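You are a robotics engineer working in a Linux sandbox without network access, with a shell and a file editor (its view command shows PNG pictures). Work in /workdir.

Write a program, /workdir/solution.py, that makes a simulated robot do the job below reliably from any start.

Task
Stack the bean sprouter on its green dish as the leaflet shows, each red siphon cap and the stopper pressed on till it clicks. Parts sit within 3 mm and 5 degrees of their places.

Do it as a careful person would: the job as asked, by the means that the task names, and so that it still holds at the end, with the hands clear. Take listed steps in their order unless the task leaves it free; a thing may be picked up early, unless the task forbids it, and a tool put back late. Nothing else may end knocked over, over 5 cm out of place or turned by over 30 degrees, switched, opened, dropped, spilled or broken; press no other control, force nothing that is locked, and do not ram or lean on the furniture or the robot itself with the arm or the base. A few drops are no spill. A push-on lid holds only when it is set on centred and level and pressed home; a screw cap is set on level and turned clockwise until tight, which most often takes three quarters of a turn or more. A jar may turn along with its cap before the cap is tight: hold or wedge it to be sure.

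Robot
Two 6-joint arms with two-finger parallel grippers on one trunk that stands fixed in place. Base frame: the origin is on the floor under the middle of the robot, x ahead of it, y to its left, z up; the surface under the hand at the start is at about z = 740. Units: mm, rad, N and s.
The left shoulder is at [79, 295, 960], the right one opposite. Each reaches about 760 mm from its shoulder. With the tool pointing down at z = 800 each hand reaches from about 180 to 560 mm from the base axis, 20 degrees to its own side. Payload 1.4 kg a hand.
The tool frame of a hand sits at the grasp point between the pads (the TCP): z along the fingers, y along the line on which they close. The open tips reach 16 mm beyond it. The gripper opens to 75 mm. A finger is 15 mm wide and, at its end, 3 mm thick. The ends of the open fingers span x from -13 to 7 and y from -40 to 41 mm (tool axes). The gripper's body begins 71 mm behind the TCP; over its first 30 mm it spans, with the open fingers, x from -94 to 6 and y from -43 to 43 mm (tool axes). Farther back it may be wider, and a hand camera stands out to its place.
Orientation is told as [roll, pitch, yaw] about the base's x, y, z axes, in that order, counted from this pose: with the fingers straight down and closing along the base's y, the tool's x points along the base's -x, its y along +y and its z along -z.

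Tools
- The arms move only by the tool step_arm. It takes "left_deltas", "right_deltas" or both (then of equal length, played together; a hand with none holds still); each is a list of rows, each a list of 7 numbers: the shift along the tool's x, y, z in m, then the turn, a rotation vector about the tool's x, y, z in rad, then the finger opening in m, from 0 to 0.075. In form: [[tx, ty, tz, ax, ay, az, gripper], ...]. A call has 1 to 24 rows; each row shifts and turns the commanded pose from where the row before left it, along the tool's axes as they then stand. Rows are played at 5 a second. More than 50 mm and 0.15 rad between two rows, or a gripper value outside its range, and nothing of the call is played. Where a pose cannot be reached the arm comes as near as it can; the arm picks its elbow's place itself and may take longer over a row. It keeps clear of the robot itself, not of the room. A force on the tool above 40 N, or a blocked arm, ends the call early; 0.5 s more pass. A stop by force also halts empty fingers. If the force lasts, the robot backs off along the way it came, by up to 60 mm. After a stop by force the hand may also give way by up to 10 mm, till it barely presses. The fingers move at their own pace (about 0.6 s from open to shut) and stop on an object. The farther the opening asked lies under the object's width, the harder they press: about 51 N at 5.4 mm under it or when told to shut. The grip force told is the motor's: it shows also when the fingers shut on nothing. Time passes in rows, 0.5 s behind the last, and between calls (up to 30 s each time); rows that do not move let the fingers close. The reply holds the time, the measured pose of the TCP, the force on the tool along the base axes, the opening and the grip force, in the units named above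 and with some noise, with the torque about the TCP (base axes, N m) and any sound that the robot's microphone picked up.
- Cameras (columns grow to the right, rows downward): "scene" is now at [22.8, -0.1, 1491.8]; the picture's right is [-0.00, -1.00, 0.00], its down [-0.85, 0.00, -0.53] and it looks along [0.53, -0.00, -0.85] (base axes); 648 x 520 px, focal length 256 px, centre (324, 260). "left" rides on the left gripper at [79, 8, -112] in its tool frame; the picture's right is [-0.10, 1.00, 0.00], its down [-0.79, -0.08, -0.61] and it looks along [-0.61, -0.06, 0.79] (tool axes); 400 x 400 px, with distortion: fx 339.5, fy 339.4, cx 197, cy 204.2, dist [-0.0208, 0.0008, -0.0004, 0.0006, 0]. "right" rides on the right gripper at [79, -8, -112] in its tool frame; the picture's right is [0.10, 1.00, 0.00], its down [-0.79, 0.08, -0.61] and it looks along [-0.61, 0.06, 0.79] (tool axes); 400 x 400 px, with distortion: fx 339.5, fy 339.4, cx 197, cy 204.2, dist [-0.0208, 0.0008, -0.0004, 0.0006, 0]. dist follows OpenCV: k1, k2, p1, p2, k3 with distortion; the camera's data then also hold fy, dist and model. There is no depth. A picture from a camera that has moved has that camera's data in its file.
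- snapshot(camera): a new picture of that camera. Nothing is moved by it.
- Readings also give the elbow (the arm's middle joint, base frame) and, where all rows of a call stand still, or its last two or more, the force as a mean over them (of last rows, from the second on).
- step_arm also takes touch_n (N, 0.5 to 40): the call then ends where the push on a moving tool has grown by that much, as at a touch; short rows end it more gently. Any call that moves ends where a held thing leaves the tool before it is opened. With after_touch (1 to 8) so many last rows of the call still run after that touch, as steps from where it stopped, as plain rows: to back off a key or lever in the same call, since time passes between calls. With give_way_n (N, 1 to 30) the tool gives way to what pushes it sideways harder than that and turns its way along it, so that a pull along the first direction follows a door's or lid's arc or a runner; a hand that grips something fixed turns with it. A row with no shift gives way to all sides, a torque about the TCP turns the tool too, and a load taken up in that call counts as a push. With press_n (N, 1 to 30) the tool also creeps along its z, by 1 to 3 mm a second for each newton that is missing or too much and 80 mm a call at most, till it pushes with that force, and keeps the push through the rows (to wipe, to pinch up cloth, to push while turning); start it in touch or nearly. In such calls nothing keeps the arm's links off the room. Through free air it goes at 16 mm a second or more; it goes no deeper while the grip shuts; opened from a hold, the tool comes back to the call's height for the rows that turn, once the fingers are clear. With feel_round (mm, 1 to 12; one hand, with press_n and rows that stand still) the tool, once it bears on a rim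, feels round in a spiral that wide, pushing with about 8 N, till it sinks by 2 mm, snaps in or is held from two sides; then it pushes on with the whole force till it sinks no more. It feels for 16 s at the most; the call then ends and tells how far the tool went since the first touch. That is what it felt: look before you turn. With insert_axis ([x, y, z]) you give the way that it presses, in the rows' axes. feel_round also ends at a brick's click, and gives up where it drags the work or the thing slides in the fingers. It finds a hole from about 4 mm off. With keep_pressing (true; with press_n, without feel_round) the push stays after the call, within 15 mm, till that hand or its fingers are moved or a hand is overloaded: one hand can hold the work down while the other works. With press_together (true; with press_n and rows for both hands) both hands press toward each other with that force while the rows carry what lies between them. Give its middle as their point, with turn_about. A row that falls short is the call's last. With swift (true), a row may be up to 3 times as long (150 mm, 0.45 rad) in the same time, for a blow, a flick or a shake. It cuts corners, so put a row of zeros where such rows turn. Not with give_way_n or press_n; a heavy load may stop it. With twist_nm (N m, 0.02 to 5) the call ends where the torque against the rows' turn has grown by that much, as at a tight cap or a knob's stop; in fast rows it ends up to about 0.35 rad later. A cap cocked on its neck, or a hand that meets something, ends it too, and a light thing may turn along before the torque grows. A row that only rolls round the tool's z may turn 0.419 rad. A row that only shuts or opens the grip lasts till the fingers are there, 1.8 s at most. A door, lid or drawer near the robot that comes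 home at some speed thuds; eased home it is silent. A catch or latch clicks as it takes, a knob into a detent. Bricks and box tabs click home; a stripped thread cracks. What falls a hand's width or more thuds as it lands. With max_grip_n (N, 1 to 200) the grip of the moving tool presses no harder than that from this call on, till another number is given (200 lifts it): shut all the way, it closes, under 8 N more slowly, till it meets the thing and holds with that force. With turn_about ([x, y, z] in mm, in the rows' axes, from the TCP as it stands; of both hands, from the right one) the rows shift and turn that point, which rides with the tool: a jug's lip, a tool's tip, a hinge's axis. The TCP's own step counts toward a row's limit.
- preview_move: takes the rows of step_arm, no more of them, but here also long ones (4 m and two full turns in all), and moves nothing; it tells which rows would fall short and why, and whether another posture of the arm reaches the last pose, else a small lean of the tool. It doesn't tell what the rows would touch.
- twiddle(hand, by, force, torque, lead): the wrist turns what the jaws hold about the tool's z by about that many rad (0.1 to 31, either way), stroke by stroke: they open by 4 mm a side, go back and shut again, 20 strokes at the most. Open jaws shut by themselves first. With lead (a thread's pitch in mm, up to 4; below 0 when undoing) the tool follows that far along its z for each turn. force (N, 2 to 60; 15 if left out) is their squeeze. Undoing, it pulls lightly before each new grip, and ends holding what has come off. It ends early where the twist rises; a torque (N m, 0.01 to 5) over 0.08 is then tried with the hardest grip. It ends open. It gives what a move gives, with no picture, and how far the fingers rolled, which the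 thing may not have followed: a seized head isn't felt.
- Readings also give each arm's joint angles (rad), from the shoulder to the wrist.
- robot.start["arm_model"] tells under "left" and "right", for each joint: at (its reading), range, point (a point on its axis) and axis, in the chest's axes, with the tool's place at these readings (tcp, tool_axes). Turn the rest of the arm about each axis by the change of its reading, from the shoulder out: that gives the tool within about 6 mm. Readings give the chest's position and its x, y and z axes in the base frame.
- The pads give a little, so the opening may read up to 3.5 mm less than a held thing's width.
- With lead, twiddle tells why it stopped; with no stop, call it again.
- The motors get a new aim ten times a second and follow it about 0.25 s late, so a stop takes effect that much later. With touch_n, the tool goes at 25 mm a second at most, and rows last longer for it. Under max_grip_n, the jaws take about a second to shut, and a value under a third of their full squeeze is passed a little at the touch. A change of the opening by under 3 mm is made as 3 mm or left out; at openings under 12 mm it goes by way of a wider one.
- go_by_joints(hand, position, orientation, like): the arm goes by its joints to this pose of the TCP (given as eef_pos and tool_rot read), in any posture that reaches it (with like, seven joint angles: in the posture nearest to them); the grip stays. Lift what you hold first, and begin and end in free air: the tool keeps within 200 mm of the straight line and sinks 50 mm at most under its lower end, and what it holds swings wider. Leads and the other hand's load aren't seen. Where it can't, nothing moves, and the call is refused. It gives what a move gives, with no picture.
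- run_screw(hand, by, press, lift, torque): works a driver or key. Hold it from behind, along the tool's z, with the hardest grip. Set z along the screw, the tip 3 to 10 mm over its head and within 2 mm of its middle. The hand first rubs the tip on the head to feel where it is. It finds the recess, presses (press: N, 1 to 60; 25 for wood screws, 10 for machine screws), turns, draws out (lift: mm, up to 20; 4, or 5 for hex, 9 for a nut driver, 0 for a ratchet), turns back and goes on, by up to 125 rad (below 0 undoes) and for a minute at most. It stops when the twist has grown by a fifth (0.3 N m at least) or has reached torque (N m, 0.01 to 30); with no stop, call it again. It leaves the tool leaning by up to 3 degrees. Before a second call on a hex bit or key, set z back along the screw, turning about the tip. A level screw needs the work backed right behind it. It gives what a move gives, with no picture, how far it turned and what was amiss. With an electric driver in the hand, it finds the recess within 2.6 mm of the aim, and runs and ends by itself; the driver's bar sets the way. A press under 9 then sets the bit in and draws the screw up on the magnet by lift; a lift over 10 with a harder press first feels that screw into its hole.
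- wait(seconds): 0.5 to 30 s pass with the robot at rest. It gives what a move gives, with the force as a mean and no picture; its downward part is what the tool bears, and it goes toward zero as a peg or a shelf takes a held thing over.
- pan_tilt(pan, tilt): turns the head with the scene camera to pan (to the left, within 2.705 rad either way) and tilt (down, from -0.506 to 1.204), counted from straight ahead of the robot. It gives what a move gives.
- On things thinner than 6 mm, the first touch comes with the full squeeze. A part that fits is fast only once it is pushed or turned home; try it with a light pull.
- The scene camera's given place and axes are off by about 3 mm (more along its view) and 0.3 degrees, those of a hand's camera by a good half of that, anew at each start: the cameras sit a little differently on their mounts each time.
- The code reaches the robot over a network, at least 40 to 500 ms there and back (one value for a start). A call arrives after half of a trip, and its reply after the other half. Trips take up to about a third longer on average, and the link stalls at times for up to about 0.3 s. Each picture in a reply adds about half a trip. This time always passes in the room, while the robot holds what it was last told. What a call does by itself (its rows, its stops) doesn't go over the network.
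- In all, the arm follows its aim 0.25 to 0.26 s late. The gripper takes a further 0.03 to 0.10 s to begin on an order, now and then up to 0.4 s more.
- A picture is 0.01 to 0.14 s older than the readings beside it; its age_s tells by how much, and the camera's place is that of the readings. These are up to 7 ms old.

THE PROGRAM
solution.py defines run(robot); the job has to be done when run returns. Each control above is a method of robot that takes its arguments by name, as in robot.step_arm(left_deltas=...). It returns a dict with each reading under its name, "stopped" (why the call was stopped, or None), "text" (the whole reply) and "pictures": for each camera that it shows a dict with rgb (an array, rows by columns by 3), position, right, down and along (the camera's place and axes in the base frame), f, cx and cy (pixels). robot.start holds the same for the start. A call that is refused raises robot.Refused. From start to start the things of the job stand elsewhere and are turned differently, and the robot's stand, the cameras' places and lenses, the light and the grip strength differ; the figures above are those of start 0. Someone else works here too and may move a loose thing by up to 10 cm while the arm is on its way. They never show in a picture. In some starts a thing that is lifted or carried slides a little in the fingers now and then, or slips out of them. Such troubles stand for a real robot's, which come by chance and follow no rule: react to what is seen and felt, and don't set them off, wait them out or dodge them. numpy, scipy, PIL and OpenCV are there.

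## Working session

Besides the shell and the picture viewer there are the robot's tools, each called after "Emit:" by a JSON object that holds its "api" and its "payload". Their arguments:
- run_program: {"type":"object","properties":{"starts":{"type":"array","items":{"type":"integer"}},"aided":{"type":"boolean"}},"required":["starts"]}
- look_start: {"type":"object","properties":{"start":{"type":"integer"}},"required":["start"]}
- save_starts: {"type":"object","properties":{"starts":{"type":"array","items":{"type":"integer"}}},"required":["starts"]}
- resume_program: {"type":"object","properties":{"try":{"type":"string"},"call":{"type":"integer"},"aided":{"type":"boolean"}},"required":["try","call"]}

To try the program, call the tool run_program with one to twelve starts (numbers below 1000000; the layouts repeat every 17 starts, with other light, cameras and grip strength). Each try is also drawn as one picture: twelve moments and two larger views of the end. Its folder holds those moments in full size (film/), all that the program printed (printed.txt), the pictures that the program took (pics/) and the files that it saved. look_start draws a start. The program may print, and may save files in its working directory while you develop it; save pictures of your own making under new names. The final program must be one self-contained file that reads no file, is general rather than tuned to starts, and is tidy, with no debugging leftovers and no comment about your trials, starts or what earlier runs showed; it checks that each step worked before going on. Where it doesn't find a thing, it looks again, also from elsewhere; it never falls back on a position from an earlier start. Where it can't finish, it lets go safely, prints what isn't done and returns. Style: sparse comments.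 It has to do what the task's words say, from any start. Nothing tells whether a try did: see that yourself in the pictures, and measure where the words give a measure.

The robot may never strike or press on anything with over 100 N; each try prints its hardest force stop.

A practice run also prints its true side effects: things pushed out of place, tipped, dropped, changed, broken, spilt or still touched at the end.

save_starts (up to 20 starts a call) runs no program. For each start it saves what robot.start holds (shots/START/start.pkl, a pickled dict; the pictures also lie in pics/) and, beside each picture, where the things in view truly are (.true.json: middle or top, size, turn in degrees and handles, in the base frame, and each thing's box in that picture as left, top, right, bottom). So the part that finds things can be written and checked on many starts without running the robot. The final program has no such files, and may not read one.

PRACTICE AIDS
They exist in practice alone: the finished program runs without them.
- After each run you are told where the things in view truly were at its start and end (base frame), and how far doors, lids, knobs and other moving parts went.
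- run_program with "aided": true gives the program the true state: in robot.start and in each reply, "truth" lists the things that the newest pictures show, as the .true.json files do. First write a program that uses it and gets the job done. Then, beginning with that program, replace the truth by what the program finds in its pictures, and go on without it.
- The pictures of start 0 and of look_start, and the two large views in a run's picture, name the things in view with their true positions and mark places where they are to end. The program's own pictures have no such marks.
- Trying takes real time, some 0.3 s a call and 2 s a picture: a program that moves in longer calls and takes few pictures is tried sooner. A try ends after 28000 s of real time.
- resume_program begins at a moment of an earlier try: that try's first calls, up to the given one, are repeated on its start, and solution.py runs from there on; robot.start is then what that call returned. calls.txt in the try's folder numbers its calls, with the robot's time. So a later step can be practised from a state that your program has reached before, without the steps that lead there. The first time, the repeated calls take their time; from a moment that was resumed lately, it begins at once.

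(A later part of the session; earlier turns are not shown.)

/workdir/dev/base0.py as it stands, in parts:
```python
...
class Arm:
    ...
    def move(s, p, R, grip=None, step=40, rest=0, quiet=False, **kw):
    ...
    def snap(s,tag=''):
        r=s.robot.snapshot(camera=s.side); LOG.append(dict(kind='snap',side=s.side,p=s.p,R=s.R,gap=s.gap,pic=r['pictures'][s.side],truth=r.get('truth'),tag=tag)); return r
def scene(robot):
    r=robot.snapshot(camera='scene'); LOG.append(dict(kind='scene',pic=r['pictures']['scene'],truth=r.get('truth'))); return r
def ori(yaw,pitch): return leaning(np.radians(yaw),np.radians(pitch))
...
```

```bash
cd /workdir; cat dev/vis0.py; cat dev/e4.py
```

```text
from kin import *

class Shape:
    """A solid of revolution, given by its section (radius, height) and the corners that show as lines."""

    def __init__(self, section, creases=()):
        self.section = np.array(section, float)
        self.creases = creases
        self.radius, self.height = self.section.max(0)
        run = np.roll(self.section, -1, 0) - self.section
        self.normals = unit(run[:, ::-1] * [1, -1])
        solid = np.zeros((250, 350), np.uint8)
        cv2.fillPoly(solid, [np.int32(np.round(5 * self.section)) + [0, 5]], 1)
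        self.solid = cv2.erode(solid, np.ones((3, 3))) > 0

    def outline(self, foot, axis, eye, spacing):
        """Points and tangents of the contours that an eye would see, hidden ones included."""
        rise = axis @ (eye - foot)
        away = norm(eye - foot - rise * axis)
        u = (eye - foot - rise * axis) / away
        frame = np.array([u, np.cross(axis, u), axis])
        points, tangents, ids = [], [], []
        for k, (r, z) in enumerate(self.section):
            before, after = self.normals[k - 1], self.normals[k]
            if r == 0:
                continue
            a = np.linspace(0, 2 * np.pi, max(16, int(2 * np.pi * r / spacing)), endpoint=False)
            sight = np.c_[away * np.cos(a) - r, np.full(len(a), rise - z)]
            faces = (sight @ before > 0).astype(int) + (sight @ after > 0)
            convex = before[0] * after[1] > before[1] * after[0]
            a = a[(faces == 1) & convex | (faces == 2) & (k in self.creases)]
            points.append(np.c_[r * np.cos(a), r * np.sin(a), np.full(len(a), z)])
            tangents.append(np.c_[-np.sin(a), np.cos(a), np.zeros(len(a))]); ids.append(np.full(len(a),k))
            r2, z2 = self.section[(k + 1) % len(self.section)]
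            if r2 == r and z2 - z > 5 and away > r:
                heights = np.arange(z + 0.5, z2, spacing)[:, None]
                for side in (-1, 1):
                    points.append([r * r / away, side * r * np.sqrt(1 - (r / away) ** 2), 0] + heights * UP)
                    tangents.append(0 * heights + UP); ids.append(np.full(len(heights),100+k))
        return foot + np.vstack(points) @ frame, np.vstack(tangents) @ frame, np.concatenate(ids)

    def hides(self, foot, axis, eye, points):
        rays, start = unit(eye - points), points - foot
        t = np.arange(0.4, 110, 0.8)
        z = (start @ axis)[:, None] + (rays @ axis)[:, None] * t
        rr = (start * start).sum(1)[:, None] + 2 * (start * rays).sum(1)[:, None] * t + t * t - z * z
        rows, columns = np.int32(5 * z + 5.5), np.int32(5 * np.sqrt(np.maximum(rr, 0)) + 0.5)
        return self.solid[np.clip(rows, 0, 249), np.minimum(columns, 349)].any(1)

class View:
    def __init__(self, pic):
        self.rgb = np.asarray(pic["rgb"])
        self.eye = np.array(pic["position"], float)
        self.axes = turn(turn_of(np.array([pic["right"], pic["down"], pic["along"]]).T))
        self.focal = np.array([pic["f"], pic.get("fy", pic["f"])])
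        self.centre = np.array([pic["cx"], pic["cy"]])
        self.dist = np.array(pic.get("dist", np.zeros(5)))
        r,g,b = cv2.GaussianBlur(self.rgb.astype(np.float32), (0, 0), 0.8).transpose(2,0,1)
        self.tones = np.dstack([(r + g + b) / 3, 1.5*(r - g), 1.5*((r + g) / 2 - b)]).astype(np.float32)
        self.free = np.ones(self.rgb.shape[:2], bool)
    def project(self, points):
        c = (points - self.eye) @ self.axes
        x, y = c[..., 0] / np.maximum(c[..., 2], 1), c[..., 1] / np.maximum(c[..., 2], 1)
        k1, k2, p1, p2, _ = self.dist
        rr = np.minimum(x * x + y * y, 2)
        k = 1 + k1 * rr + k2 * rr * rr
        return np.stack([x * k + 2 * p1 * x * y + p2 * (rr + 2 * x * x), y * k + p1 * (rr + 2 * y * y) + 2 * p2 * x * y], -1) * self.focal + self.centre
    def rays(self, pixels):
        xy = (np.array(pixels, float).reshape(-1, 1, 2) - self.centre) / self.focal
        xy = cv2.undistortPoints(xy, np.eye(3), self.dist).reshape(-1, 2)
        return unit(np.c_[xy, np.ones(len(xy))] @ self.axes.T)
    def sample(self, image, pixels):
        return cv2.remap(image, pixels.astype(np.float32), None, cv2.INTER_LINEAR, borderMode=cv2.BORDER_REPLICATE)
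    def shows(self, px):
        h, w = self.free.shape
        i = np.int32(np.round(np.clip(px, 0, [w - 1, h - 1])))
        return (px > 3).all(-1) & (px < [w - 4, h - 4]).all(-1) & self.free[i[..., 1], i[..., 0]]

FINGER = np.array([[-65.7, 2.2, -55.8], [-7.9, 0, 14.9], [6.6, 0.5, 16.9], [5.6, 3.2, 12.0], [5.9, 7.3, -12.2], [6.7, 24.4, -55.2]])
def mask_hand(view,p,R,gap):
    m=np.zeros(view.free.shape,np.uint8)
    for s in (-1,1):
        Q=(np.vstack([FINGER,[7,27,-68],[-60,0,-80]])+[0,gap/2,0])*[1,s,1]
        cv2.fillPoly(m,[np.int32(np.round(view.project(p+Q@R.T)))],1)
    m[305:]=1
    view.free=cv2.dilate(m,cv2.getStructuringElement(cv2.MORPH_ELLIPSE,(19,19)))==0


def mk_tray(zb,ri,zp,rh): return Shape([(0,0),(59,0),(61.5,3),(61.5,zb),(66,zb),(66,44),(ri,44),(ri-1.5,42),(ri-1.5,9),(5,9),(5,zp-2),(3.5,zp),(rh,zp),(rh,9),(0,9)],(12,))
def mk_dish(zb,ri,rb): return Shape([(0,0),(rb,0),(66,zb),(66,40),(ri,40),(ri-1.5,38),(ri-1.5,4),(0,4)],(3,))
def mk_lid(zb,zt,rk,rh,zh,rc): return Shape([(rh,0),(59,0),(61.5,3),(61.5,zb),(66,zb),(66,zt),(rk+2,14),(rk,16),(rk,26),(rc,26),(rh,zh)],(10,))
def mk_cap(r,zc,rt,h): return Shape([(0,0),(r,0),(r,zc),(rt,h),(0,h)],(3,))
def mk_stopper(rs,zb,zc,rt): return Shape([(0,0),(rs-1.5,0),(rs,1.5),(rs,zb),(13,zb),(13,zc),(rt,24),(0,24)],())
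PAR={'sprouting tray':(mk_tray,[6.7,64.1,24,1.7]),'sprouter dish':(mk_dish,[6,62.6,62]),'sprouter lid':(mk_lid,[7,10.3,16.1,9,24,10.7]),'siphon cap':(mk_cap,[10.05,20.4,8.2,23]),'sprouter stopper':(mk_stopper,[8.5,10,22.8,11.9])}
TRAY,DISH,LID,CAP,STOPPER=[f(*p) for f,p in PAR.values()]
SH={'sprouter dish':DISH,'sprouting tray':TRAY,'sprouter lid':LID,'siphon cap':CAP,'sprouter stopper':STOPPER}

def visible(view,shape,foot,axis,px=3):
    P,T,ids=shape.outline(foot,axis,view.eye,px*norm(foot-view.eye)/view.focal[0])
    keep=~shape.hides(foot,axis,view.eye,P); P,T,ids=P[keep],T[keep],ids[keep]
    u=view.project(P); n=unit(view.project(P+0.2*T)-u)[:,::-1]*[1,-1]
    return P,u,n,ids

def search(view,shape,foot,axis,reach):
    P,u,n,_=visible(view,shape,foot,axis,5 if shape.radius>30 else 2)
    t=cv2.GaussianBlur(view.tones,(0,0),1.0)
    gx,gy=cv2.Sobel(t,cv2.CV_32F,1,0)/8,cv2.Sobel(t,cv2.CV_32F,0,1)/8
    b=np.int32(np.round(np.arctan2(n[:,1],n[:,0])/np.pi*12))%12
    pad=reach+1; S=np.zeros((2*reach+1,)*2); h,w=view.free.shape
    tot=np.sqrt((gx*gx+gy*gy).sum(2))+1e-3
    for k in range(12):
        g=np.linalg.norm(gx*np.cos(k*np.pi/12)+gy*np.sin(k*np.pi/12),axis=2)
        m=((g/tot)**12*g/(g+6)*view.free).astype(np.float32)
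        m=np.pad(cv2.GaussianBlur(cv2.dilate(m,np.ones((3,3))),(0,0),2 if shape.radius>30 else 1),2*pad)
        for x,y in np.int32(np.round(u[b==k])):
            if -pad<=x<w+pad and -pad<=y<h+pad: S+=m[y+2*pad-reach:y+2*pad+reach+1,x+2*pad-reach:x+2*pad+reach+1]
    dy,dx=np.array(np.unravel_index(S.argmax(),S.shape))-reach
    c=foot+axis*shape.height/2; a=unit(c-view.eye); b=view.rays(view.project(c)+[dx,dy])[0]
    Q=turn(np.cross(a,b))
    return view.eye+Q@(foot-view.eye),Q@axis

def edges(view,u,n,reach):
    s=np.arange(-reach-1,reach+1.01,.5); px=u[:,None]+n[:,None]*s[None,:,None]
    pr=view.sample(view.tones,px); g=np.linalg.norm(pr[:,2:]-pr[:,:-2],axis=2)*view.shows(px[:,1:-1]); s=s[2:-2]
    a,b,c=g[:,:-2],g[:,1:-1],g[:,2:]
    peak=(b>=a)&(b>c)&(a>0)&(c>0)
    j=(np.sqrt(b)*peak*np.exp(-(s/reach)**2)).argmax(1); i=np.arange(len(u))
    a,b,c=a[i,j],b[i,j],c[i,j]
    off=s[j]+0.25*(a-c)/np.minimum(a-2*b+c,-1e-6)*peak[i,j]
    return off, peak[i,j]*b*b/(b*b+64)*view.shows(u)

def fit(view,shape,foot,axis,tilt=0.1,reaches=(12,10,8,6,4,3,2,2),pos=20):
    f0,a0=foot,axis
    for reach in reaches:
        P,u,n,ids=visible(view,shape,foot,axis,3 if shape.radius>30 else 1.5)
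        off,w=edges(view,u,n,reach)
        e1=unit(np.cross(axis,[1,0,0.01])); e2=np.cross(axis,e1)
        J=np.array([((view.project(P+0.1*d)-u)*n).sum(1)/0.1 for d in np.eye(3)]+[((view.project(P+np.cross(e,P-foot)*1e-3)-u)*n).sum(1)/1e-3 for e in (e1,e2)]).T
        pr=np.array([1/pos]*3+[1/tilt]*2)**2; back=np.cross(axis,a0); x0=np.r_[f0-foot,back@e1,back@e2]
        x=np.zeros(5)
        for sc in (1,.5,.3,.25):
            ww=w/(1+((off-J@x)/(sc*reach))**2)**2/(0.5*reach)**2
            H=J.T@(J*ww[:,None])+np.diag(pr); x=np.linalg.solve(H,J.T@(ww*off)+pr*x0)
        foot=foot+x[:3]; axis=turn(x[3]*e1+x[4]*e2)@axis
    res=off-J@x; vis=view.shows(u)
    return dict(foot=foot,axis=axis,q=((np.abs(res)<1)&(w>0.2)).sum()/max(1,vis.sum()),sd=np.sqrt(np.diag(np.linalg.inv(H))),u=u+n*(J@x)[:,None],res=res,w=w,ids=ids,vis=vis)

def draw(view,fits,sc=1.0):
    im=cv2.resize(view.rgb[...,::-1],None,fx=sc,fy=sc,interpolation=cv2.INTER_CUBIC)
    for f in fits:
        for u,r,w,v in zip(f['u'],f['res'],f['w'],f['vis']):
            if v: cv2.circle(im,tuple(np.int32(np.round((u+.5)*sc-.5))),1,(255,0,0) if abs(r)<1 and w>.2 else (0,255,255),-1)
    return im
def mont(a,cols,fn='/workdir/m0.png'):
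    a=list(a)
    while len(a)%cols: a.append(a[0]*0)
    cv2.imwrite(fn,np.vstack([np.hstack(a[i:i+cols]) for i in range(0,len(a),cols)]))
def see(A,name,foot,axis,reach=40,v=None):
    if v is None:
        r=A.snap(name); v=View(r['pictures'][A.side]); mask_hand(v,A.p,A.R,A.gap); A.v=v; A.truth=r['truth']
    sh=SH[name]
    f=fit(v,sh,*search(v,sh,foot,axis,reach),tilt=.1 if sh.radius>30 else .003,reaches=(12,10,8,6,4,3,2,2) if sh.radius>30 else (5,4,3,2,2))
    LOG[-1].setdefault('fits',[]).append((name,f)); return f['foot'],f['axis']
def main(robot):
    L=Arm(robot,'left'); Rr=Arm(robot,'right')
    Rr.move([260,-400,1000],ori(-25,10))
    A=L; c=np.array([524,246,740.]); R=ori(-7,12)
    A.move(c+[0,0,130],R); A.move(c+[-10,0,75],R); c,ax=see(A,'sprouting tray',c,UP)
    tray,tax=c,ax
    A.move(A.cp+[0,0,60],R)
    c=np.array([341,86,740.]); R=ori(-37,10); R=turn(np.cross(UP,ax))@R
    A.move(c+[0,0,110],R); A.move(c+[0,0,60],R,grip=45); c,ax=see(A,'siphon cap',c,ax)
    g=c+ax*22+R[:,0]*2
    A.move(g,R,step=10); A.move(A.cp+g-A.p,R); A.move(A.cp,R,grip=0,rest=2); c,ax=see(A,'siphon cap',c,ax,15)
    hp,ha=A.R.T@(c-A.p),A.R.T@ax; print('in hand',hp,ha)
    A.move(A.cp+[0,0,90],R)
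    R=turn(np.cross(UP,tax))@ori(-7,10)
    A.move(tray+[0,0,110],R); A.move(tray+tax*44-R@hp,R,step=15)
    for h in (42,39,36,33,30,27):
        tray,tax=see(A,'sprouting tray',tray,tax,10); c,ax=see(A,'siphon cap',A.p+A.R@hp,A.R@ha,5,A.v)
        hp=A.R.T@(c-A.p)
        print('off',c-tray-tax*(tax@(c-tray)),tax@(c-tray),[(t['centre'],t['tilt']) for t in A.truth if norm(np.array(t['centre'])-c)<50])
        A.move(A.cp+tray+tax*h-c,R)
    for i in range(30):
        r=A.move(A.cp-3*UP,R,rest=1); A.snap('press'); print('    ',A.p,[(t['centre'],t['tilt'],t['foot_top_z']) for t in LOG[-1]['truth'] if norm(np.array(t['centre'])-c)<50])
        if 'click' in r['text']: print(r['text'],r.keys()); break
    A.move(A.cp-2*UP,R,rest=1)
    A.move(A.p,R); A.move(A.cp,R,grip=45); A.move(A.cp+[0,0,60],R); A.snap('end')
```

View /workdir/start0/pics/000_scene.png

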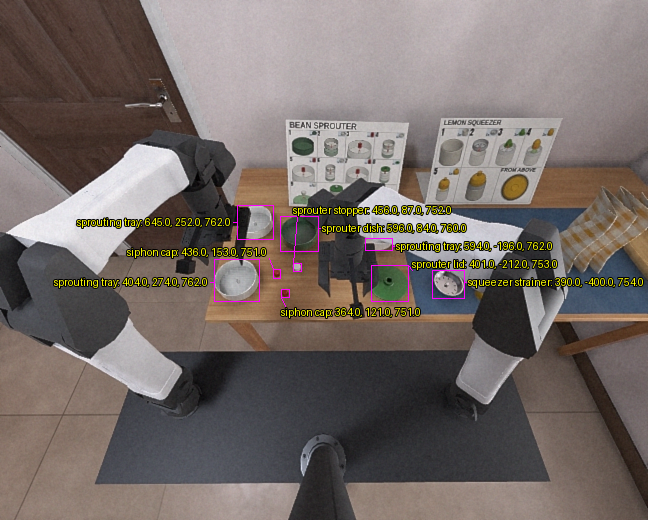

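```bash
cd /workdir; for d in runs/*; do echo $d $(ls $d/pics | wc -l) $(ls $d/pics | grep scene | tr '\n' ' '); done; cat dev/mont.py; cat dev/e3.py; cat dev/t5.py; python3 -c "
import pickle,pprint
s=pickle.load(open('shots/0/start.pkl','rb'))
pprint.pprint(s['arm_model'])
print(s['text'])
"; cat shots/0/pics/*scene*.true.json | head -c 2500
```

```text
runs/002_start15 6 000_scene.json 000_scene.png
runs/003_start15 38 000_scene.json 000_scene.png 002_scene.json 002_scene.png
runs/004_start13 84 000_scene.json 000_scene.png 004_scene.json 004_scene.png 111_scene.json 111_scene.png
runs/004_start9 90 000_scene.json 000_scene.png 003_scene.json 003_scene.png 113_scene.json 113_scene.png
runs/005_start8 130 000_scene.json 000_scene.png 003_scene.json 003_scene.png 186_scene.json 186_scene.png
runs/006_start8 164 000_scene.json 000_scene.png
runs/007_start8 86 000_scene.json 000_scene.png
import sys, cv2, numpy as np
out, cols, sc = sys.argv[1], int(sys.argv[2]), float(sys.argv[3])
ims=[]
for f in sys.argv[4:]:
    im=cv2.imread(f); im=cv2.resize(im,None,fx=sc,fy=sc,interpolation=cv2.INTER_CUBIC if sc>1 else cv2.INTER_AREA)
    cv2.putText(im,f.split('/')[-1][:-4],(4,14),0,0.5,(0,255,255),1); ims.append(im)
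h=max(i.shape[0] for i in ims); w=max(i.shape[1] for i in ims)
ims=[cv2.copyMakeBorder(i,0,h-i.shape[0],0,w-i.shape[1],0) for i in ims]
while len(ims)%cols: ims.append(ims[0]*0)
cv2.imwrite(out,np.vstack([np.hstack(ims[i:i+cols]) for i in range(0,len(ims),cols)]))
CAP=Shape([(0,0),(10.5,0),(10.5,21),(8.5,23),(0,23)],[(10.5,0),(8.5,23)],[(10.5,1,20)])
STOPPER=Shape([(0,0),(6,0),(8,2),(8,10),(13,10),(13,23),(12,24),(0,24)],[(13,10),(12.5,24)],[(13,11,22)])
SH['siphon cap']=CAP; SH['sprouter stopper']=STOPPER
def see(A,name,foot,axis):
    r=A.snap(name); v=View(r['pictures'][A.side]); mask_hand(v,A.p,A.R,A.gap); sh=SH[name]
    f=fit(v,sh,*search(v,sh,foot,axis,40),tilt=.1 if sh.radius>30 else .03,reaches=(12,10,8,6,4,3,2,2) if sh.radius>30 else (5,4,3,2,2))
    print(name,f['foot'],f['axis'],f['q']); return f['foot'],f['axis']
def main(robot):
    L=Arm(robot,'left'); Rr=Arm(robot,'right')
    park={'left':([260,400,1000],ori(25,10)),'right':([260,-400,1000],ori(-25,10))}
    L.move(*park['left']); Rr.move(*park['right'])
    T=scene(robot)['truth']
    for name,h,off in (('sprouting tray',34,64.5),('siphon cap',20,0),('sprouter lid',32,0),('sprouter stopper',25,0),('sprouter dish',30,64.5)):
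        t=[t for t in T if t['name']==name][0]; c=np.array(t['centre']); c[2]=740
        A,B=(L,Rr) if c[1]>0 else (Rr,L); sg=1 if A is L else -1
        d=c-A.chain.point[0]; yaw=np.degrees(np.arctan2(d[1],d[0]))
        R=ori(yaw,5 if norm(d[:2])<470 else 20)
        A.move(c+[0,0,130],R); A.move(c+[0,0,85],R); c,ax=see(A,name,c,UP)
        R=turn(np.cross(UP,ax))@R
        A.move(c+[0,0,75],R); c,ax=see(A,name,c,ax)
        g=c+ax*h+R[:,1]*off*sg
        A.move(g+ax*40,R,grip=50); c,ax=see(A,name,c,ax)
        g=c+ax*h+R[:,1]*off*sg; g=A.p+turn(np.cross(ax,UP))@(g-A.p)
        A.move(g,R,step=10); see(A,name,c,ax)
        r=A.move(g,R,grip=0,rest=2); print(r[A.side+'_grasp_force']); see(A,name,c,ax)
        r=A.move(g+[0,0,10],R,step=3); A.snap('held')
        if r['stopped']: break
        A.move(g+[0,0,150],R); A.snap('held')
        R2=ori(-25*sg,25); cc=np.array([400,0,1010.])
        A.move(cc+R2[:,1]*off*sg+UP*h,R2); A.snap('held')
        for pitch in (52,66,80):
            RB=ori(55*sg,pitch); B.move(cc+RB@np.array([-.6,0,.8])*(-95 if h>30 or off else -55),RB); B.snap('under')
        B.move(*park[B.side])
        if name=='sprouter dish': g=g+[-60,-40,0]
        A.move(g+[0,0,150],R); A.move(g+[0,0,15],R); A.move(g,R,step=3); A.move(g,R,grip=50,rest=2); A.snap('down'); A.move(g+[0,0,150],R)
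        A.move(*park[A.side],grip=75)
    scene(robot)
from vis0 import *
import pickle
from scipy.optimize import least_squares
np.set_printoptions(suppress=True, precision=2, linewidth=200)
D=[]
for k,run in enumerate(('004_start13','004_start9')):
    for e in pickle.load(open(f'../runs/{run}/log.pkl','rb')):
        if e['kind']=='snap' and e['tag']=='gap' and e['gap']>10: D.append((View(e['pic']),e['p'],e['R'],e['gap'],(int(run[9:]),e['side'])))
for i in range(17):
    s=pickle.load(open(f'../shots/{i}/start.pkl','rb'))
    for side in ('left','right'):
        D.append((View(s['pictures'][side]),np.array(s[side+'_eef_pos']),tool_axes(s[side+'_tool_rot']),s[side+'_finger_gap'],(i,side)))
keys=sorted({d[4] for d in D})
# triangulate the first guess
def tri(a,b):
    A=[];B=[]
    for d,u in ((D[0],a),(D[2],b)):
        v,p,R,g,_=d; ray=R.T@v.rays([u[0]/2.4-.5,u[1]/2.4+129.5])[0]; o=R.T@(v.eye-p)+[0,g/2,0]
        M=np.eye(3)-np.outer(ray,ray); A.append(M);B.append(M@o)
    return np.linalg.lstsq(np.vstack(A),np.concatenate(B),rcond=None)[0]*[1,-1,1]
for a,b in (((250,80),(388,68)),((261,80),(400,69)),((185,163),(341,158)),((102,398),(321,388)),((64,460),(298,450)),((277,128),(409,118))): print(tri(a,b))
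F=np.array([[-60,0,-60],[-8,0,15],[6,0,15],[6,2.3,15],[5,9,-9],[2,28,-52.]])
def pts(F,g):
    P=[];T=[]
    for s in(-1,1):
        Q=(F+[0,g/2,0])*[1,s,1]
        for (a,b),n,(t0,t1) in zip(zip(Q,Q[1:]),(14,5,1,8,14),((.25,.95),(.2,.8),(.5,.5),(.15,.85),(.08,.85))):
            for t in np.linspace(t0,t1,n): P.append(a+(b-a)*t);T.append(unit(b-a))
    return np.array(P),np.array(T)
off=np.zeros((len(keys),3))
for reach in (14,8,4,3):
    obs=[]
    for v,p,R,g,k in D:
        P,T=pts(F,g); W=p+(P+off[keys.index(k)])@R.T; u=v.project(W); t=unit(v.project(W+T@R.T)-u); n=t[:,::-1]*[1,-1]
        s=np.arange(-reach,reach+.01,.25); pr=v.sample(v.tones,u[:,None]+n[:,None]*s[None,:,None]); gr=np.linalg.norm(pr[:,4:]-pr[:,:-4],axis=2)
        j=gr.argmax(1); ok=v.shows(u)&(gr.max(1)>8)&(u[:,1]<295); obs.append((u+n*s[2:-2][j][:,None],n,ok))
    F0=F.copy()
    def res(x):
        F=x[:18].reshape(6,3); off=x[18:].reshape(-1,3); r=[off.ravel()/1.0*.3,(F-F0).ravel()/10,F[:3,1]*10]
        for (v,p,R,g,k),(u,n,ok) in zip(D,obs):
            P,_=pts(F,g); r.append((((v.project(p+(P+off[keys.index(k)])@R.T)-u)*n).sum(1))[ok])
        return np.concatenate(r)
    o=least_squares(res,np.r_[F.ravel(),off.ravel()],loss='cauchy',f_scale=reach/6,max_nfev=8)
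    F=o.x[:18].reshape(6,3); off=o.x[18:].reshape(-1,3); print(np.median(np.abs(o.fun)))
print(F)
for k,o in zip(keys,off):
    d=[d for d in D if d[4]==k][0]; print(k,o,d[2].T@(d[0].eye-d[1])-o)
{'left': {'at': [0.24784, 0.1885, 0.0, 1.50744, 1.44339, 1.56853, 0.24644],
          'axis': [[0.0, 0.0, -1.0],
                   [0.2452, 0.9695, 0.0],
                   [0.0, 0.0, 0.0],
                   [0.2452, 0.9695, 0.0],
                   [0.2452, 0.9695, 0.0],
                   [0.9695, -0.2452, 0.0023],
                   [-0.0016, 0.0028, 1.0]],
          'point': [[60.0, 300.0, -40.9],
                    [79.4, 295.1, 0.0],
                    [79.4, 295.1, 0.0],
                    [127.3, 282.9, 259.3],
                    [370.3, 221.5, 288.3],
                    [408.7, 211.8, 214.4],
                    [370.5, 221.4, 179.0]],
          'range': [[-2.58309, 3.01942],
                    [-1.53589, 2.05949],
                    [0.0, 0.0],
                    [0.03491, 3.05433],
                    [-1.53589, 1.53589],
                    [0.03491, 3.10669],
                    [-2.05949, 2.05949]],
          'slides': [False, False, False, False, False, False, False],
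          'tcp': [326.7, 221.1, 47.9],
          'tool_axes': [[-1.0, 0.0014, -0.0016],
                        [0.0014, 1.0, -0.0028],
                        [0.0016, -0.0028, -1.0]]},
 'right': {'at': [0.7751, 0.30526, 0.0, 1.54898, 1.28386, 1.57341, 0.77074],
           'axis': [[0.0, 0.0, 1.0],
                    [-0.6998, 0.7144, 0.0],
                    [0.0, 0.0, 0.0],
                    [-0.6998, 0.7144, 0.0],
                    [-0.6998, 0.7144, 0.0],
                    [-0.7144, -0.6998, -0.0034],
                    [0.0043, 0.0005, -1.0]],
           'point': [[60.0, -300.0, -40.9],
                     [74.3, -286.0, 0.0],
                     [74.3, -286.0, 0.0],
                     [130.9, -230.5, 251.8],
                     [311.0, -54.1, 240.9],
                     [339.4, -26.3, 167.0],
                     [311.3, -53.9, 131.6]],
           'range': [[-2.58309, 3.01942],
                     [-1.53589, 2.05949],
                     [0.0, 0.0],
                     [0.03491, 3.05433],
                     [-1.53589, 1.53589],
                     [0.03491, 3.10669],
                     [-2.05949, 2.05949]],
           'slides': [False, False, False, False, False, False, False],
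           'tcp': [267.9, -54.1, 0.4],
           'tool_axes': [[-1.0, -0.0042, -0.0043],
                         [-0.0042, 1.0, 0.0005],
                         [0.0043, 0.0005, -1.0]]}}
clock: 0.0
left_eef_pos: [326.7, 221.2, 1008.1]
left_tool_rot: [-0.004, -0.002, -0.002]
left_contact_force: [0.6, 0.2, -0.8]
left_ft_torque: [0.01, 0.01, 0.04]
left_finger_gap: 75.0
left_grasp_force: 0.1
left_joint angles: [0.248, 0.188, 0.0, 1.508, 1.443, 1.569, 0.246]
left_elbow: [127.1, 283.0, 1218.9]
right_eef_pos: [268.0, -54.1, 960.2]
right_tool_rot: [0.0, -0.003, 0.003]
right_contact_force: [-0.3, -1.0, -0.3]
right_ft_torque: [0.02, -0.03, 0.02]
right_finger_gap: 75.0
right_grasp_force: 0.0
right_joint angles: [0.775, 0.305, 0.0, 1.55, 1.285, 1.573, 0.771]
right_elbow: [131.0, -230.0, 1212.1]
chest position: [-0.0, 0.0, 959.9]
chest axes: [[1.0, 0.0, 0.0], [0.0, 1.0, 0.0], [0.0, 0.0, 1.0]]
head pan, tilt: [-0.002, 1.014]
{"time_s": 0.0, "things": [{"name": "sprouter dish", "centre": [596.0, 84.0, 760.0], "size": [132.0, 132.0, 40.0], "yaw": -179.0, "tilt": 0, "foot_top_z": [740.0, 780.0], "box": [280, 216, 318, 251]}, {"name": "sprouting tray", "centre": [404.0, 274.0, 762.0], "size": [132.0, 132.0, 44.0], "yaw": -109.0, "tilt": 0, "foot_top_z": [740.0, 784.0], "box": [214, 259, 259, 301]}, {"name": "sprouting tray", "centre": [645.0, 252.0, 762.0], "size": [132.0, 132.0, 44.0], "yaw": 70.0, "tilt": 0, "foot_top_z": [740.0, 784.0], "box": [237, 205, 273, 239]}, {"name": "sprouting tray", "centre": [594.0, -196.0, 762.0], "size": [132.0, 132.0, 44.0], "yaw": 13.0, "tilt": 0, "foot_top_z": [740.0, 784.0], "box": [365, 238, 392, 250]}, {"name": "sprouter lid", "centre": [401.0, -212.0, 753.0], "size": [132.0, 132.0, 26.0], "yaw": 124.0, "tilt": 0, "foot_top_z": [740.0, 766.0], "box":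 [371, 265, 408, 301]}, {"name": "siphon cap", "centre": [436.0, 153.0, 751.0], "size": [22.0, 21.0, 23.0], "yaw": -67.0, "tilt": 0, "foot_top_z": [740.0, 763.0], "box": [273, 269, 280, 278]}, {"name": "siphon cap", "centre": [364.0, 121.0, 751.0], "size": [22.0, 21.0, 23.0], "yaw": 53.0, "tilt": 0, "foot_top_z": [740.0, 763.0], "box": [281, 289, 289, 297]}, {"name": "siphon cap", "centre": [503.0, -50.0, 751.0], "size": [22.0, 21.0, 23.0], "yaw": 4.0, "tilt": 0, "foot_top_z": [740.0, 763.0]}, {"name": "sprouter stopper", "centre": [456.0, 87.0, 752.0], "size": [26.0, 26.0, 24.0], "yaw": 174.0, "tilt": 0, "foot_top_z": [740.0, 764.0], "box": [293, 263, 301, 271]}, {"name": "squeezer strainer", "centre": [390.0, -400.0, 754.0], "size": [91.0, 91.0, 28.0], "yaw": -90.0, "tilt": 0, "foot_top_z": [740.0, 768.0], "box": [432, 270, 464, 298]}]}
```

View /workdir/runs/006_start8/film.png

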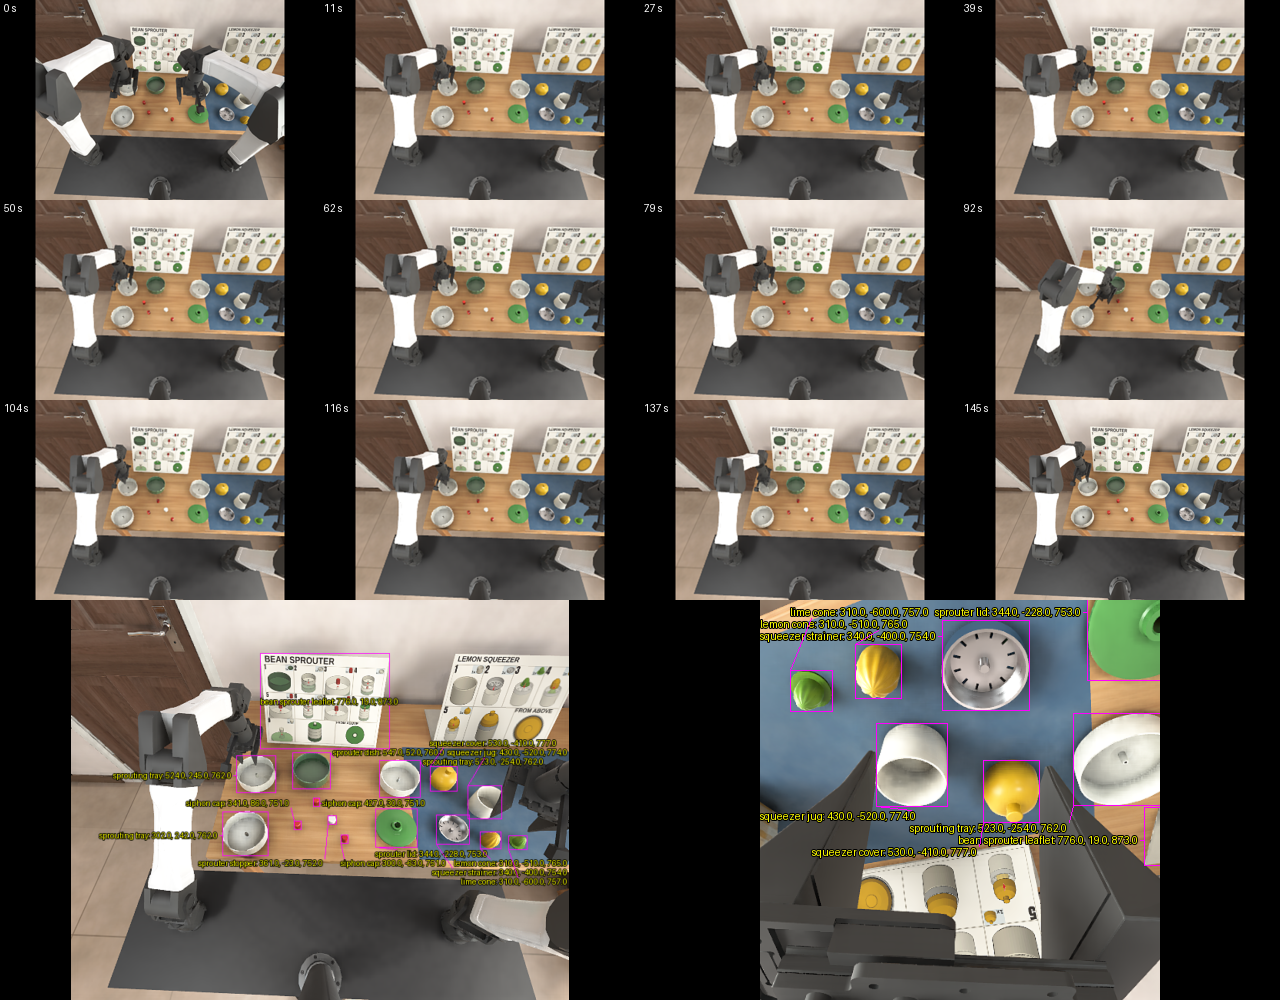

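```bash
cd /workdir; python3 -c "
import pickle,numpy as np
np.set_printoptions(suppress=True,precision=1,linewidth=200)
L=pickle.load(open('runs/006_start8/log.pkl','rb'))
M=[e for e in L if e['kind']=='move' and e['side']=='left']
for a,b in list(zip(M,M[1:]))[:62]:
    print(' '.join('%6.1f'%x for x in 1000*(b['qc']-a['qc'])),'|',' '.join('%6.1f'%x for x in 1000*(b['qm']-a['qm'])),'|',' '.join('%6.1f'%x for x in 1000*(b['qc']-b['qm'])))
"; cat runs/005_start8/printed.txt | grep -i -B1 -A3 "body" | head -30
```

```text
   2.5   11.6  203.5 -215.1    0.5    2.4 |   -0.2   13.8  190.9 -211.7    1.9   -0.2 |   -1.2   -1.4   21.3  -20.3   -6.9    0.6
   0.0    0.0    0.0    0.0    0.0    0.0 |    0.9   -0.2    0.4   -0.2    0.2    0.9 |   -2.1   -1.2   20.9  -20.2   -7.1   -0.3
   0.0    0.0    0.0    0.0    0.0    0.0 |    0.0   -0.1    1.1   -0.9    0.0    0.0 |   -2.1   -1.0   19.8  -19.2   -7.1   -0.3
   0.0    0.0    0.0    0.0    0.0    0.0 |    0.0   -0.3    0.9   -0.6    0.0    0.0 |   -2.1   -0.8   18.9  -18.6   -7.1   -0.3
   0.0    0.0    0.0    0.0    0.0    0.0 |   -0.2    2.1   -3.4    3.3   -0.0   -0.2 |   -1.9   -2.8   22.3  -21.9   -7.0   -0.1
  -0.4    6.0  -10.9    4.9   -0.1   -0.4 |    0.1   -1.4    4.6   -3.2    0.0    0.1 |   -2.4    4.6    6.8  -13.8   -7.1   -0.6
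  -0.4    6.1  -11.0    4.9   -0.1   -0.4 |    0.3    4.5   -3.9    0.5    0.1    0.3 |   -3.1    6.2   -0.3   -9.3   -7.3   -1.3
  -0.4    6.1  -11.1    5.0   -0.1   -0.4 |   -0.7    9.8  -14.8    1.9   -0.2   -0.7 |   -2.7    2.5    3.4   -6.3   -7.2   -0.9
  -0.4    6.2  -11.2    5.0   -0.1   -0.4 |   -0.4    6.0  -14.2    8.2   -0.1   -0.4 |   -2.7    2.7    6.3   -9.4   -7.2   -0.8
  -0.4    6.2  -11.3    5.1   -0.1   -0.4 |   -0.2    8.1  -11.8    3.7   -0.0   -0.2 |   -2.8    0.9    6.7   -8.0   -7.2   -1.0
   0.4   -6.2   11.3   -5.1    0.1    0.4 |   -1.2   -0.8    5.2   -4.4   -0.2   -1.1 |   -1.3   -4.6   12.9   -8.7   -6.9    0.5
   0.4   -6.2   11.2   -5.0    0.1    0.4 |   -0.1   -0.7   13.1   -4.4    0.0   -0.1 |   -0.9  -10.1   11.0   -9.3   -6.8    1.0
   0.4   -6.1   11.1   -5.0    0.1    0.4 |    0.3   -7.5   18.2  -11.7   -2.9    0.3 |   -0.8   -8.7    3.9   -2.6   -3.8    1.0
   0.4   -6.1   11.0   -4.9    0.1    0.4 |    0.4   -7.7   16.0   -7.3    0.1    0.4 |   -0.8   -7.2   -1.1   -0.2   -3.8    1.0
   0.4   -6.0   10.9   -4.9    0.1    0.4 |    3.0   -7.8   10.4   -4.6   -0.8    1.0 |   -3.4   -5.4   -0.5   -0.5   -2.9    0.4
   0.4   -6.0   10.8   -4.8    0.1    0.4 |   -2.4   -2.3    8.4   -6.1   -0.1   -0.4 |   -0.6   -9.1    1.8    0.8   -2.8    1.2
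   0.4   -6.0   10.7   -4.8    0.1    0.4 |    0.2   -6.4   10.4   -3.9    0.0    0.2 |   -0.4   -8.6    2.2   -0.0   -2.7    1.4
   0.4   -5.9   10.6   -4.7    0.1    0.4 |   -0.7   -7.3    8.6   -1.3   -0.1   -0.7 |    0.7   -7.2    4.2   -3.5   -2.5    2.5
  -0.4    5.9  -10.6    4.7   -0.1   -0.4 |    0.2    0.2   -1.1    1.0    0.0    0.2 |    0.1   -1.4   -5.3    0.3   -2.6    1.9
  -0.4    6.0  -10.7    4.8   -0.1   -0.4 |   -1.2   -0.1   -9.6    1.8   -0.3   -1.1 |    0.9    4.7   -6.4    3.3   -2.4    2.7
  -0.4    6.0  -10.8    4.8   -0.1   -0.4 |    1.2    1.5   -7.7    4.2    0.2    1.2 |   -0.7    9.2   -9.5    3.9   -2.7    1.1
  -3.2   -0.7    1.3   -0.6   -0.7   -3.1 |   -3.3    4.3   -7.3    3.0   -0.7   -3.2 |   -0.6    4.2   -1.0    0.4   -2.7    1.2
  -3.2   -0.7    1.2   -0.5   -0.7   -3.1 |   -3.0    0.3    1.1   -1.4   -0.2   -1.0 |   -0.7    3.2   -0.9    1.2   -3.2   -0.9
  -3.2   -0.7    1.2   -0.5   -0.7   -3.1 |   -3.4   -1.0    0.9    0.0   -0.7   -3.3 |   -0.5    3.5   -0.6    0.7   -3.1   -0.7
  -3.2   -0.6    1.2   -0.5   -0.7   -3.1 |   -2.1    0.3   -1.4    1.1    1.5   -2.1 |   -1.6    2.6    2.0   -0.9   -5.3   -1.7
  -3.2   -0.6    1.1   -0.5   -0.7   -3.1 |   -3.9   -0.3    1.4   -1.1   -2.8   -3.8 |   -0.9    2.3    1.7   -0.3   -3.2   -1.0
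   3.2    0.6   -1.1    0.5    0.7    3.1 |    0.1   -0.6    0.6   -0.1    1.5    2.1 |    2.2    3.5   -0.1    0.2   -3.9    0.0
   3.2    0.6   -1.2    0.5    0.7    3.1 |    2.9    0.4    0.1   -0.5   -0.2   -1.1 |    2.5    3.7   -1.3    1.3   -3.0    4.3
   3.2    0.7   -1.2    0.5    0.7    3.1 |    1.3    0.4   -0.3   -0.1    0.3    1.3 |    4.5    4.0   -2.3    1.9   -2.6    6.1
   3.2    0.7   -1.2    0.5    0.7    3.1 |    3.5   -1.2    1.3   -0.1    0.7    3.4 |    4.2    5.8   -4.8    2.5   -2.7    5.8
   3.2    0.7   -1.3    0.6    0.7    3.1 |    3.0    0.9   -0.8   -0.1    0.4    2.0 |    4.3    5.6   -5.2    3.2   -2.5    7.0
   3.2    0.7   -1.3    0.6    0.7    3.1 |    2.7    0.5   -0.5    0.0   -1.4    2.7 |    4.8    5.9   -6.1    3.8   -0.4    7.5
   3.2    0.7   -1.3    0.6    0.7    3.1 |    5.9    1.8   -2.9    3.1    1.2    5.7 |    2.1    4.8   -4.5    1.3   -1.0    4.9
   3.2    0.8   -1.4    0.6    0.7    3.1 |    2.8   -2.5    4.6   -4.1    0.8    3.8 |    2.5    8.1  -10.5    6.0   -1.1    4.2
  -3.2   -0.8    1.4   -0.6   -0.7   -3.1 |   -2.7    0.5   -0.5   -0.0   -2.6   -2.6 |    2.0    6.8   -8.6    5.4    0.8    3.7
  -3.2   -0.7    1.3   -0.6   -0.7   -3.1 |   -2.0   -0.7    0.5    0.3    0.0    0.0 |    0.8    6.8   -7.8    4.5    0.1    0.6
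  -3.2   -0.7    1.3   -0.6   -0.7   -3.1 |   -0.4    1.8   -3.0    3.1    1.9   -0.3 |   -2.1    4.2   -3.5    0.8   -2.5   -2.2
   0.0   -2.1   -2.5    4.6    0.0    0.0 |   -0.1   -0.9    0.3    2.6   -0.0   -0.1 |   -2.0    3.1   -6.4    2.9   -2.5   -2.2
   0.0   -2.1   -2.6    4.6    0.0    0.0 |    0.0    0.0    0.0    0.0    0.0    0.0 |   -2.0    1.0   -8.9    7.5   -2.5   -2.2
   0.0   -2.0   -2.6    4.6    0.0    0.0 |    0.5   -0.9    0.4    1.5    0.1    0.5 |   -2.6   -0.1  -12.0   10.6   -2.6   -2.7
   0.0   -2.0   -2.7    4.7    0.0    0.0 |    0.8    0.5   -5.7    9.1   -0.2   -1.2 |   -3.4   -2.6   -9.0    6.1   -2.3   -1.5
   0.0   -2.0   -2.7    4.7    0.0    0.0 |   -2.3    0.5   -1.3    2.9   -0.1   -0.3 |   -1.0   -5.1  -10.3    8.0   -2.3   -1.2
   0.0    2.0    2.7   -4.7    0.0    0.0 |    0.5    0.1    1.1   -1.2    0.1    0.4 |   -1.5   -3.2   -8.7    4.4   -2.4   -1.6
   0.0    2.0    2.7   -4.7    0.0    0.0 |   -0.0    0.5   -0.6    0.0   -0.0   -0.0 |   -1.5   -1.7   -5.5   -0.2   -2.4   -1.6
   0.0    2.0    2.6   -4.6    0.0    0.0 |   -0.1    0.2    0.1   -2.3   -0.0   -0.1 |   -1.3    0.1   -3.0   -2.6   -2.3   -1.5
   0.0    2.1    2.6   -4.6    0.0    0.0 |   -1.8   -1.6    1.8   -5.2   -0.4   -1.7 |    0.4    3.8   -2.2   -2.0   -2.0    0.2
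   0.0    2.1    2.5   -4.6    0.0    0.0 |    0.1    0.2    1.3   -3.5    0.0    0.1 |    0.3    5.6   -0.9   -3.1   -2.0    0.1
   0.0    2.1    2.5   -4.6    0.0    0.0 |    1.2    0.6    4.8   -5.4    0.2    1.1 |   -0.9    7.1   -3.3   -2.3   -2.2   -1.0
   0.0    2.1    2.5   -4.6    0.0    0.0 |   -0.1   -1.2    9.4  -10.2   -0.0   -0.1 |   -0.7   10.5  -10.2    3.3   -2.2   -0.9
   0.0    2.2    2.4   -4.6    0.0    0.0 |   -1.0    3.6   -3.5   -0.1   -0.2   -1.0 |    0.3    9.0   -4.2   -1.2   -2.0    0.1
   0.0   -2.2   -2.4    4.6    0.0    0.0 |    1.7    0.2    0.5    1.4   -0.1   -0.3 |   -1.4    6.7   -7.1    2.0   -1.9    0.4
   0.0   -2.1   -2.5    4.6    0.0    0.0 |   -1.9   -2.7   -5.9    4.6    0.0    0.1 |    0.5    7.3   -3.7    1.9   -1.9    0.3
   0.0   -2.1   -2.5    4.6    0.0    0.0 |    2.0    2.1   -3.5    3.3    0.0   -0.0 |   -1.5    3.1   -2.7    3.2   -1.9    0.3
   0.0  -61.5 -136.6  198.1    0.0    0.0 |   -3.4  -51.5 -135.8  198.3   -0.2   -1.4 |    1.9   -6.9   -3.5    3.0   -1.7    1.7
 356.0 -196.2  427.5 -195.7   18.5    3.8 |  356.4 -202.7  425.8 -189.2   14.7    3.3 |    1.5   -0.5   -1.8   -3.5    2.0    2.2
   0.0   83.0   82.9 -165.9    0.0    0.0 |    0.7   69.9   86.6 -166.5   -2.1   -0.3 |    0.8   12.6   -5.5   -2.9    4.1    2.4
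  31.1   90.3  -12.6  -77.1    5.4   30.6 |   28.9   96.3  -10.6  -78.3    4.6   26.5 |    2.9    6.6   -7.5   -1.7    4.9    6.5
   1.5    8.7  -11.4    2.8    0.3    1.5 |    2.8   10.6  -11.4   -1.2    0.5    2.7 |    1.7    4.7   -7.6    2.2    4.6    5.3
   0.0    0.0    0.0    0.0    0.0    0.0 |    1.2    3.3   -7.5    4.5    5.1    6.1 |    0.5    1.4   -0.0   -2.3   -0.4   -0.8
   0.0 -155.1 -133.4  288.4    0.0    0.0 |   -1.6 -142.9 -130.7  282.5   -1.6   -1.5 |    2.1  -10.8   -2.7    3.6    1.1    0.8
-384.5  286.5 -457.2  164.1   -6.9  -34.8 | -381.2  278.8 -456.0  159.5   -6.8  -34.7 |   -1.2   -3.1   -3.9    8.2    1.0    0.6
 -12.3   63.0   64.6 -127.8   -2.2  -12.1 |  -11.8   54.6   57.4 -119.2    1.0  -10.6 |   -1.8    5.3    3.2   -0.3   -2.2   -0.9
```

```bash
cd /workdir/dev; cat > e5.py <<'EOF'
def main(robot):
    L=Arm(robot,'left'); Rr=Arm(robot,'right')
    park={'left':([250,490,1000],ori(45,10)),'right':([250,-490,1000],ori(-45,10))}
    L.move(*park['left']); Rr.move(*park['right'])
    scene(robot)
    r=robot.pan_tilt(pan=0.0,tilt=1.0); print(r.keys(), r.get('pictures',{}).keys())
    for A,sg in ((L,1),(Rr,-1)):
        for h in (5,-25,-55):
            a=np.radians(h*sg); A.move([60+300*np.cos(a),300*sg+300*np.sin(a),980],ori(h*sg,0)); A.snap('survey')
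        A.move([360,300*sg,1000],ori(0,10))
        A.move(*park[A.side])
EOF
(cat kin.py; tail -n +2 vis0.py; cat base0.py e5.py) > ../solution.py
```

```text
(no output)
```

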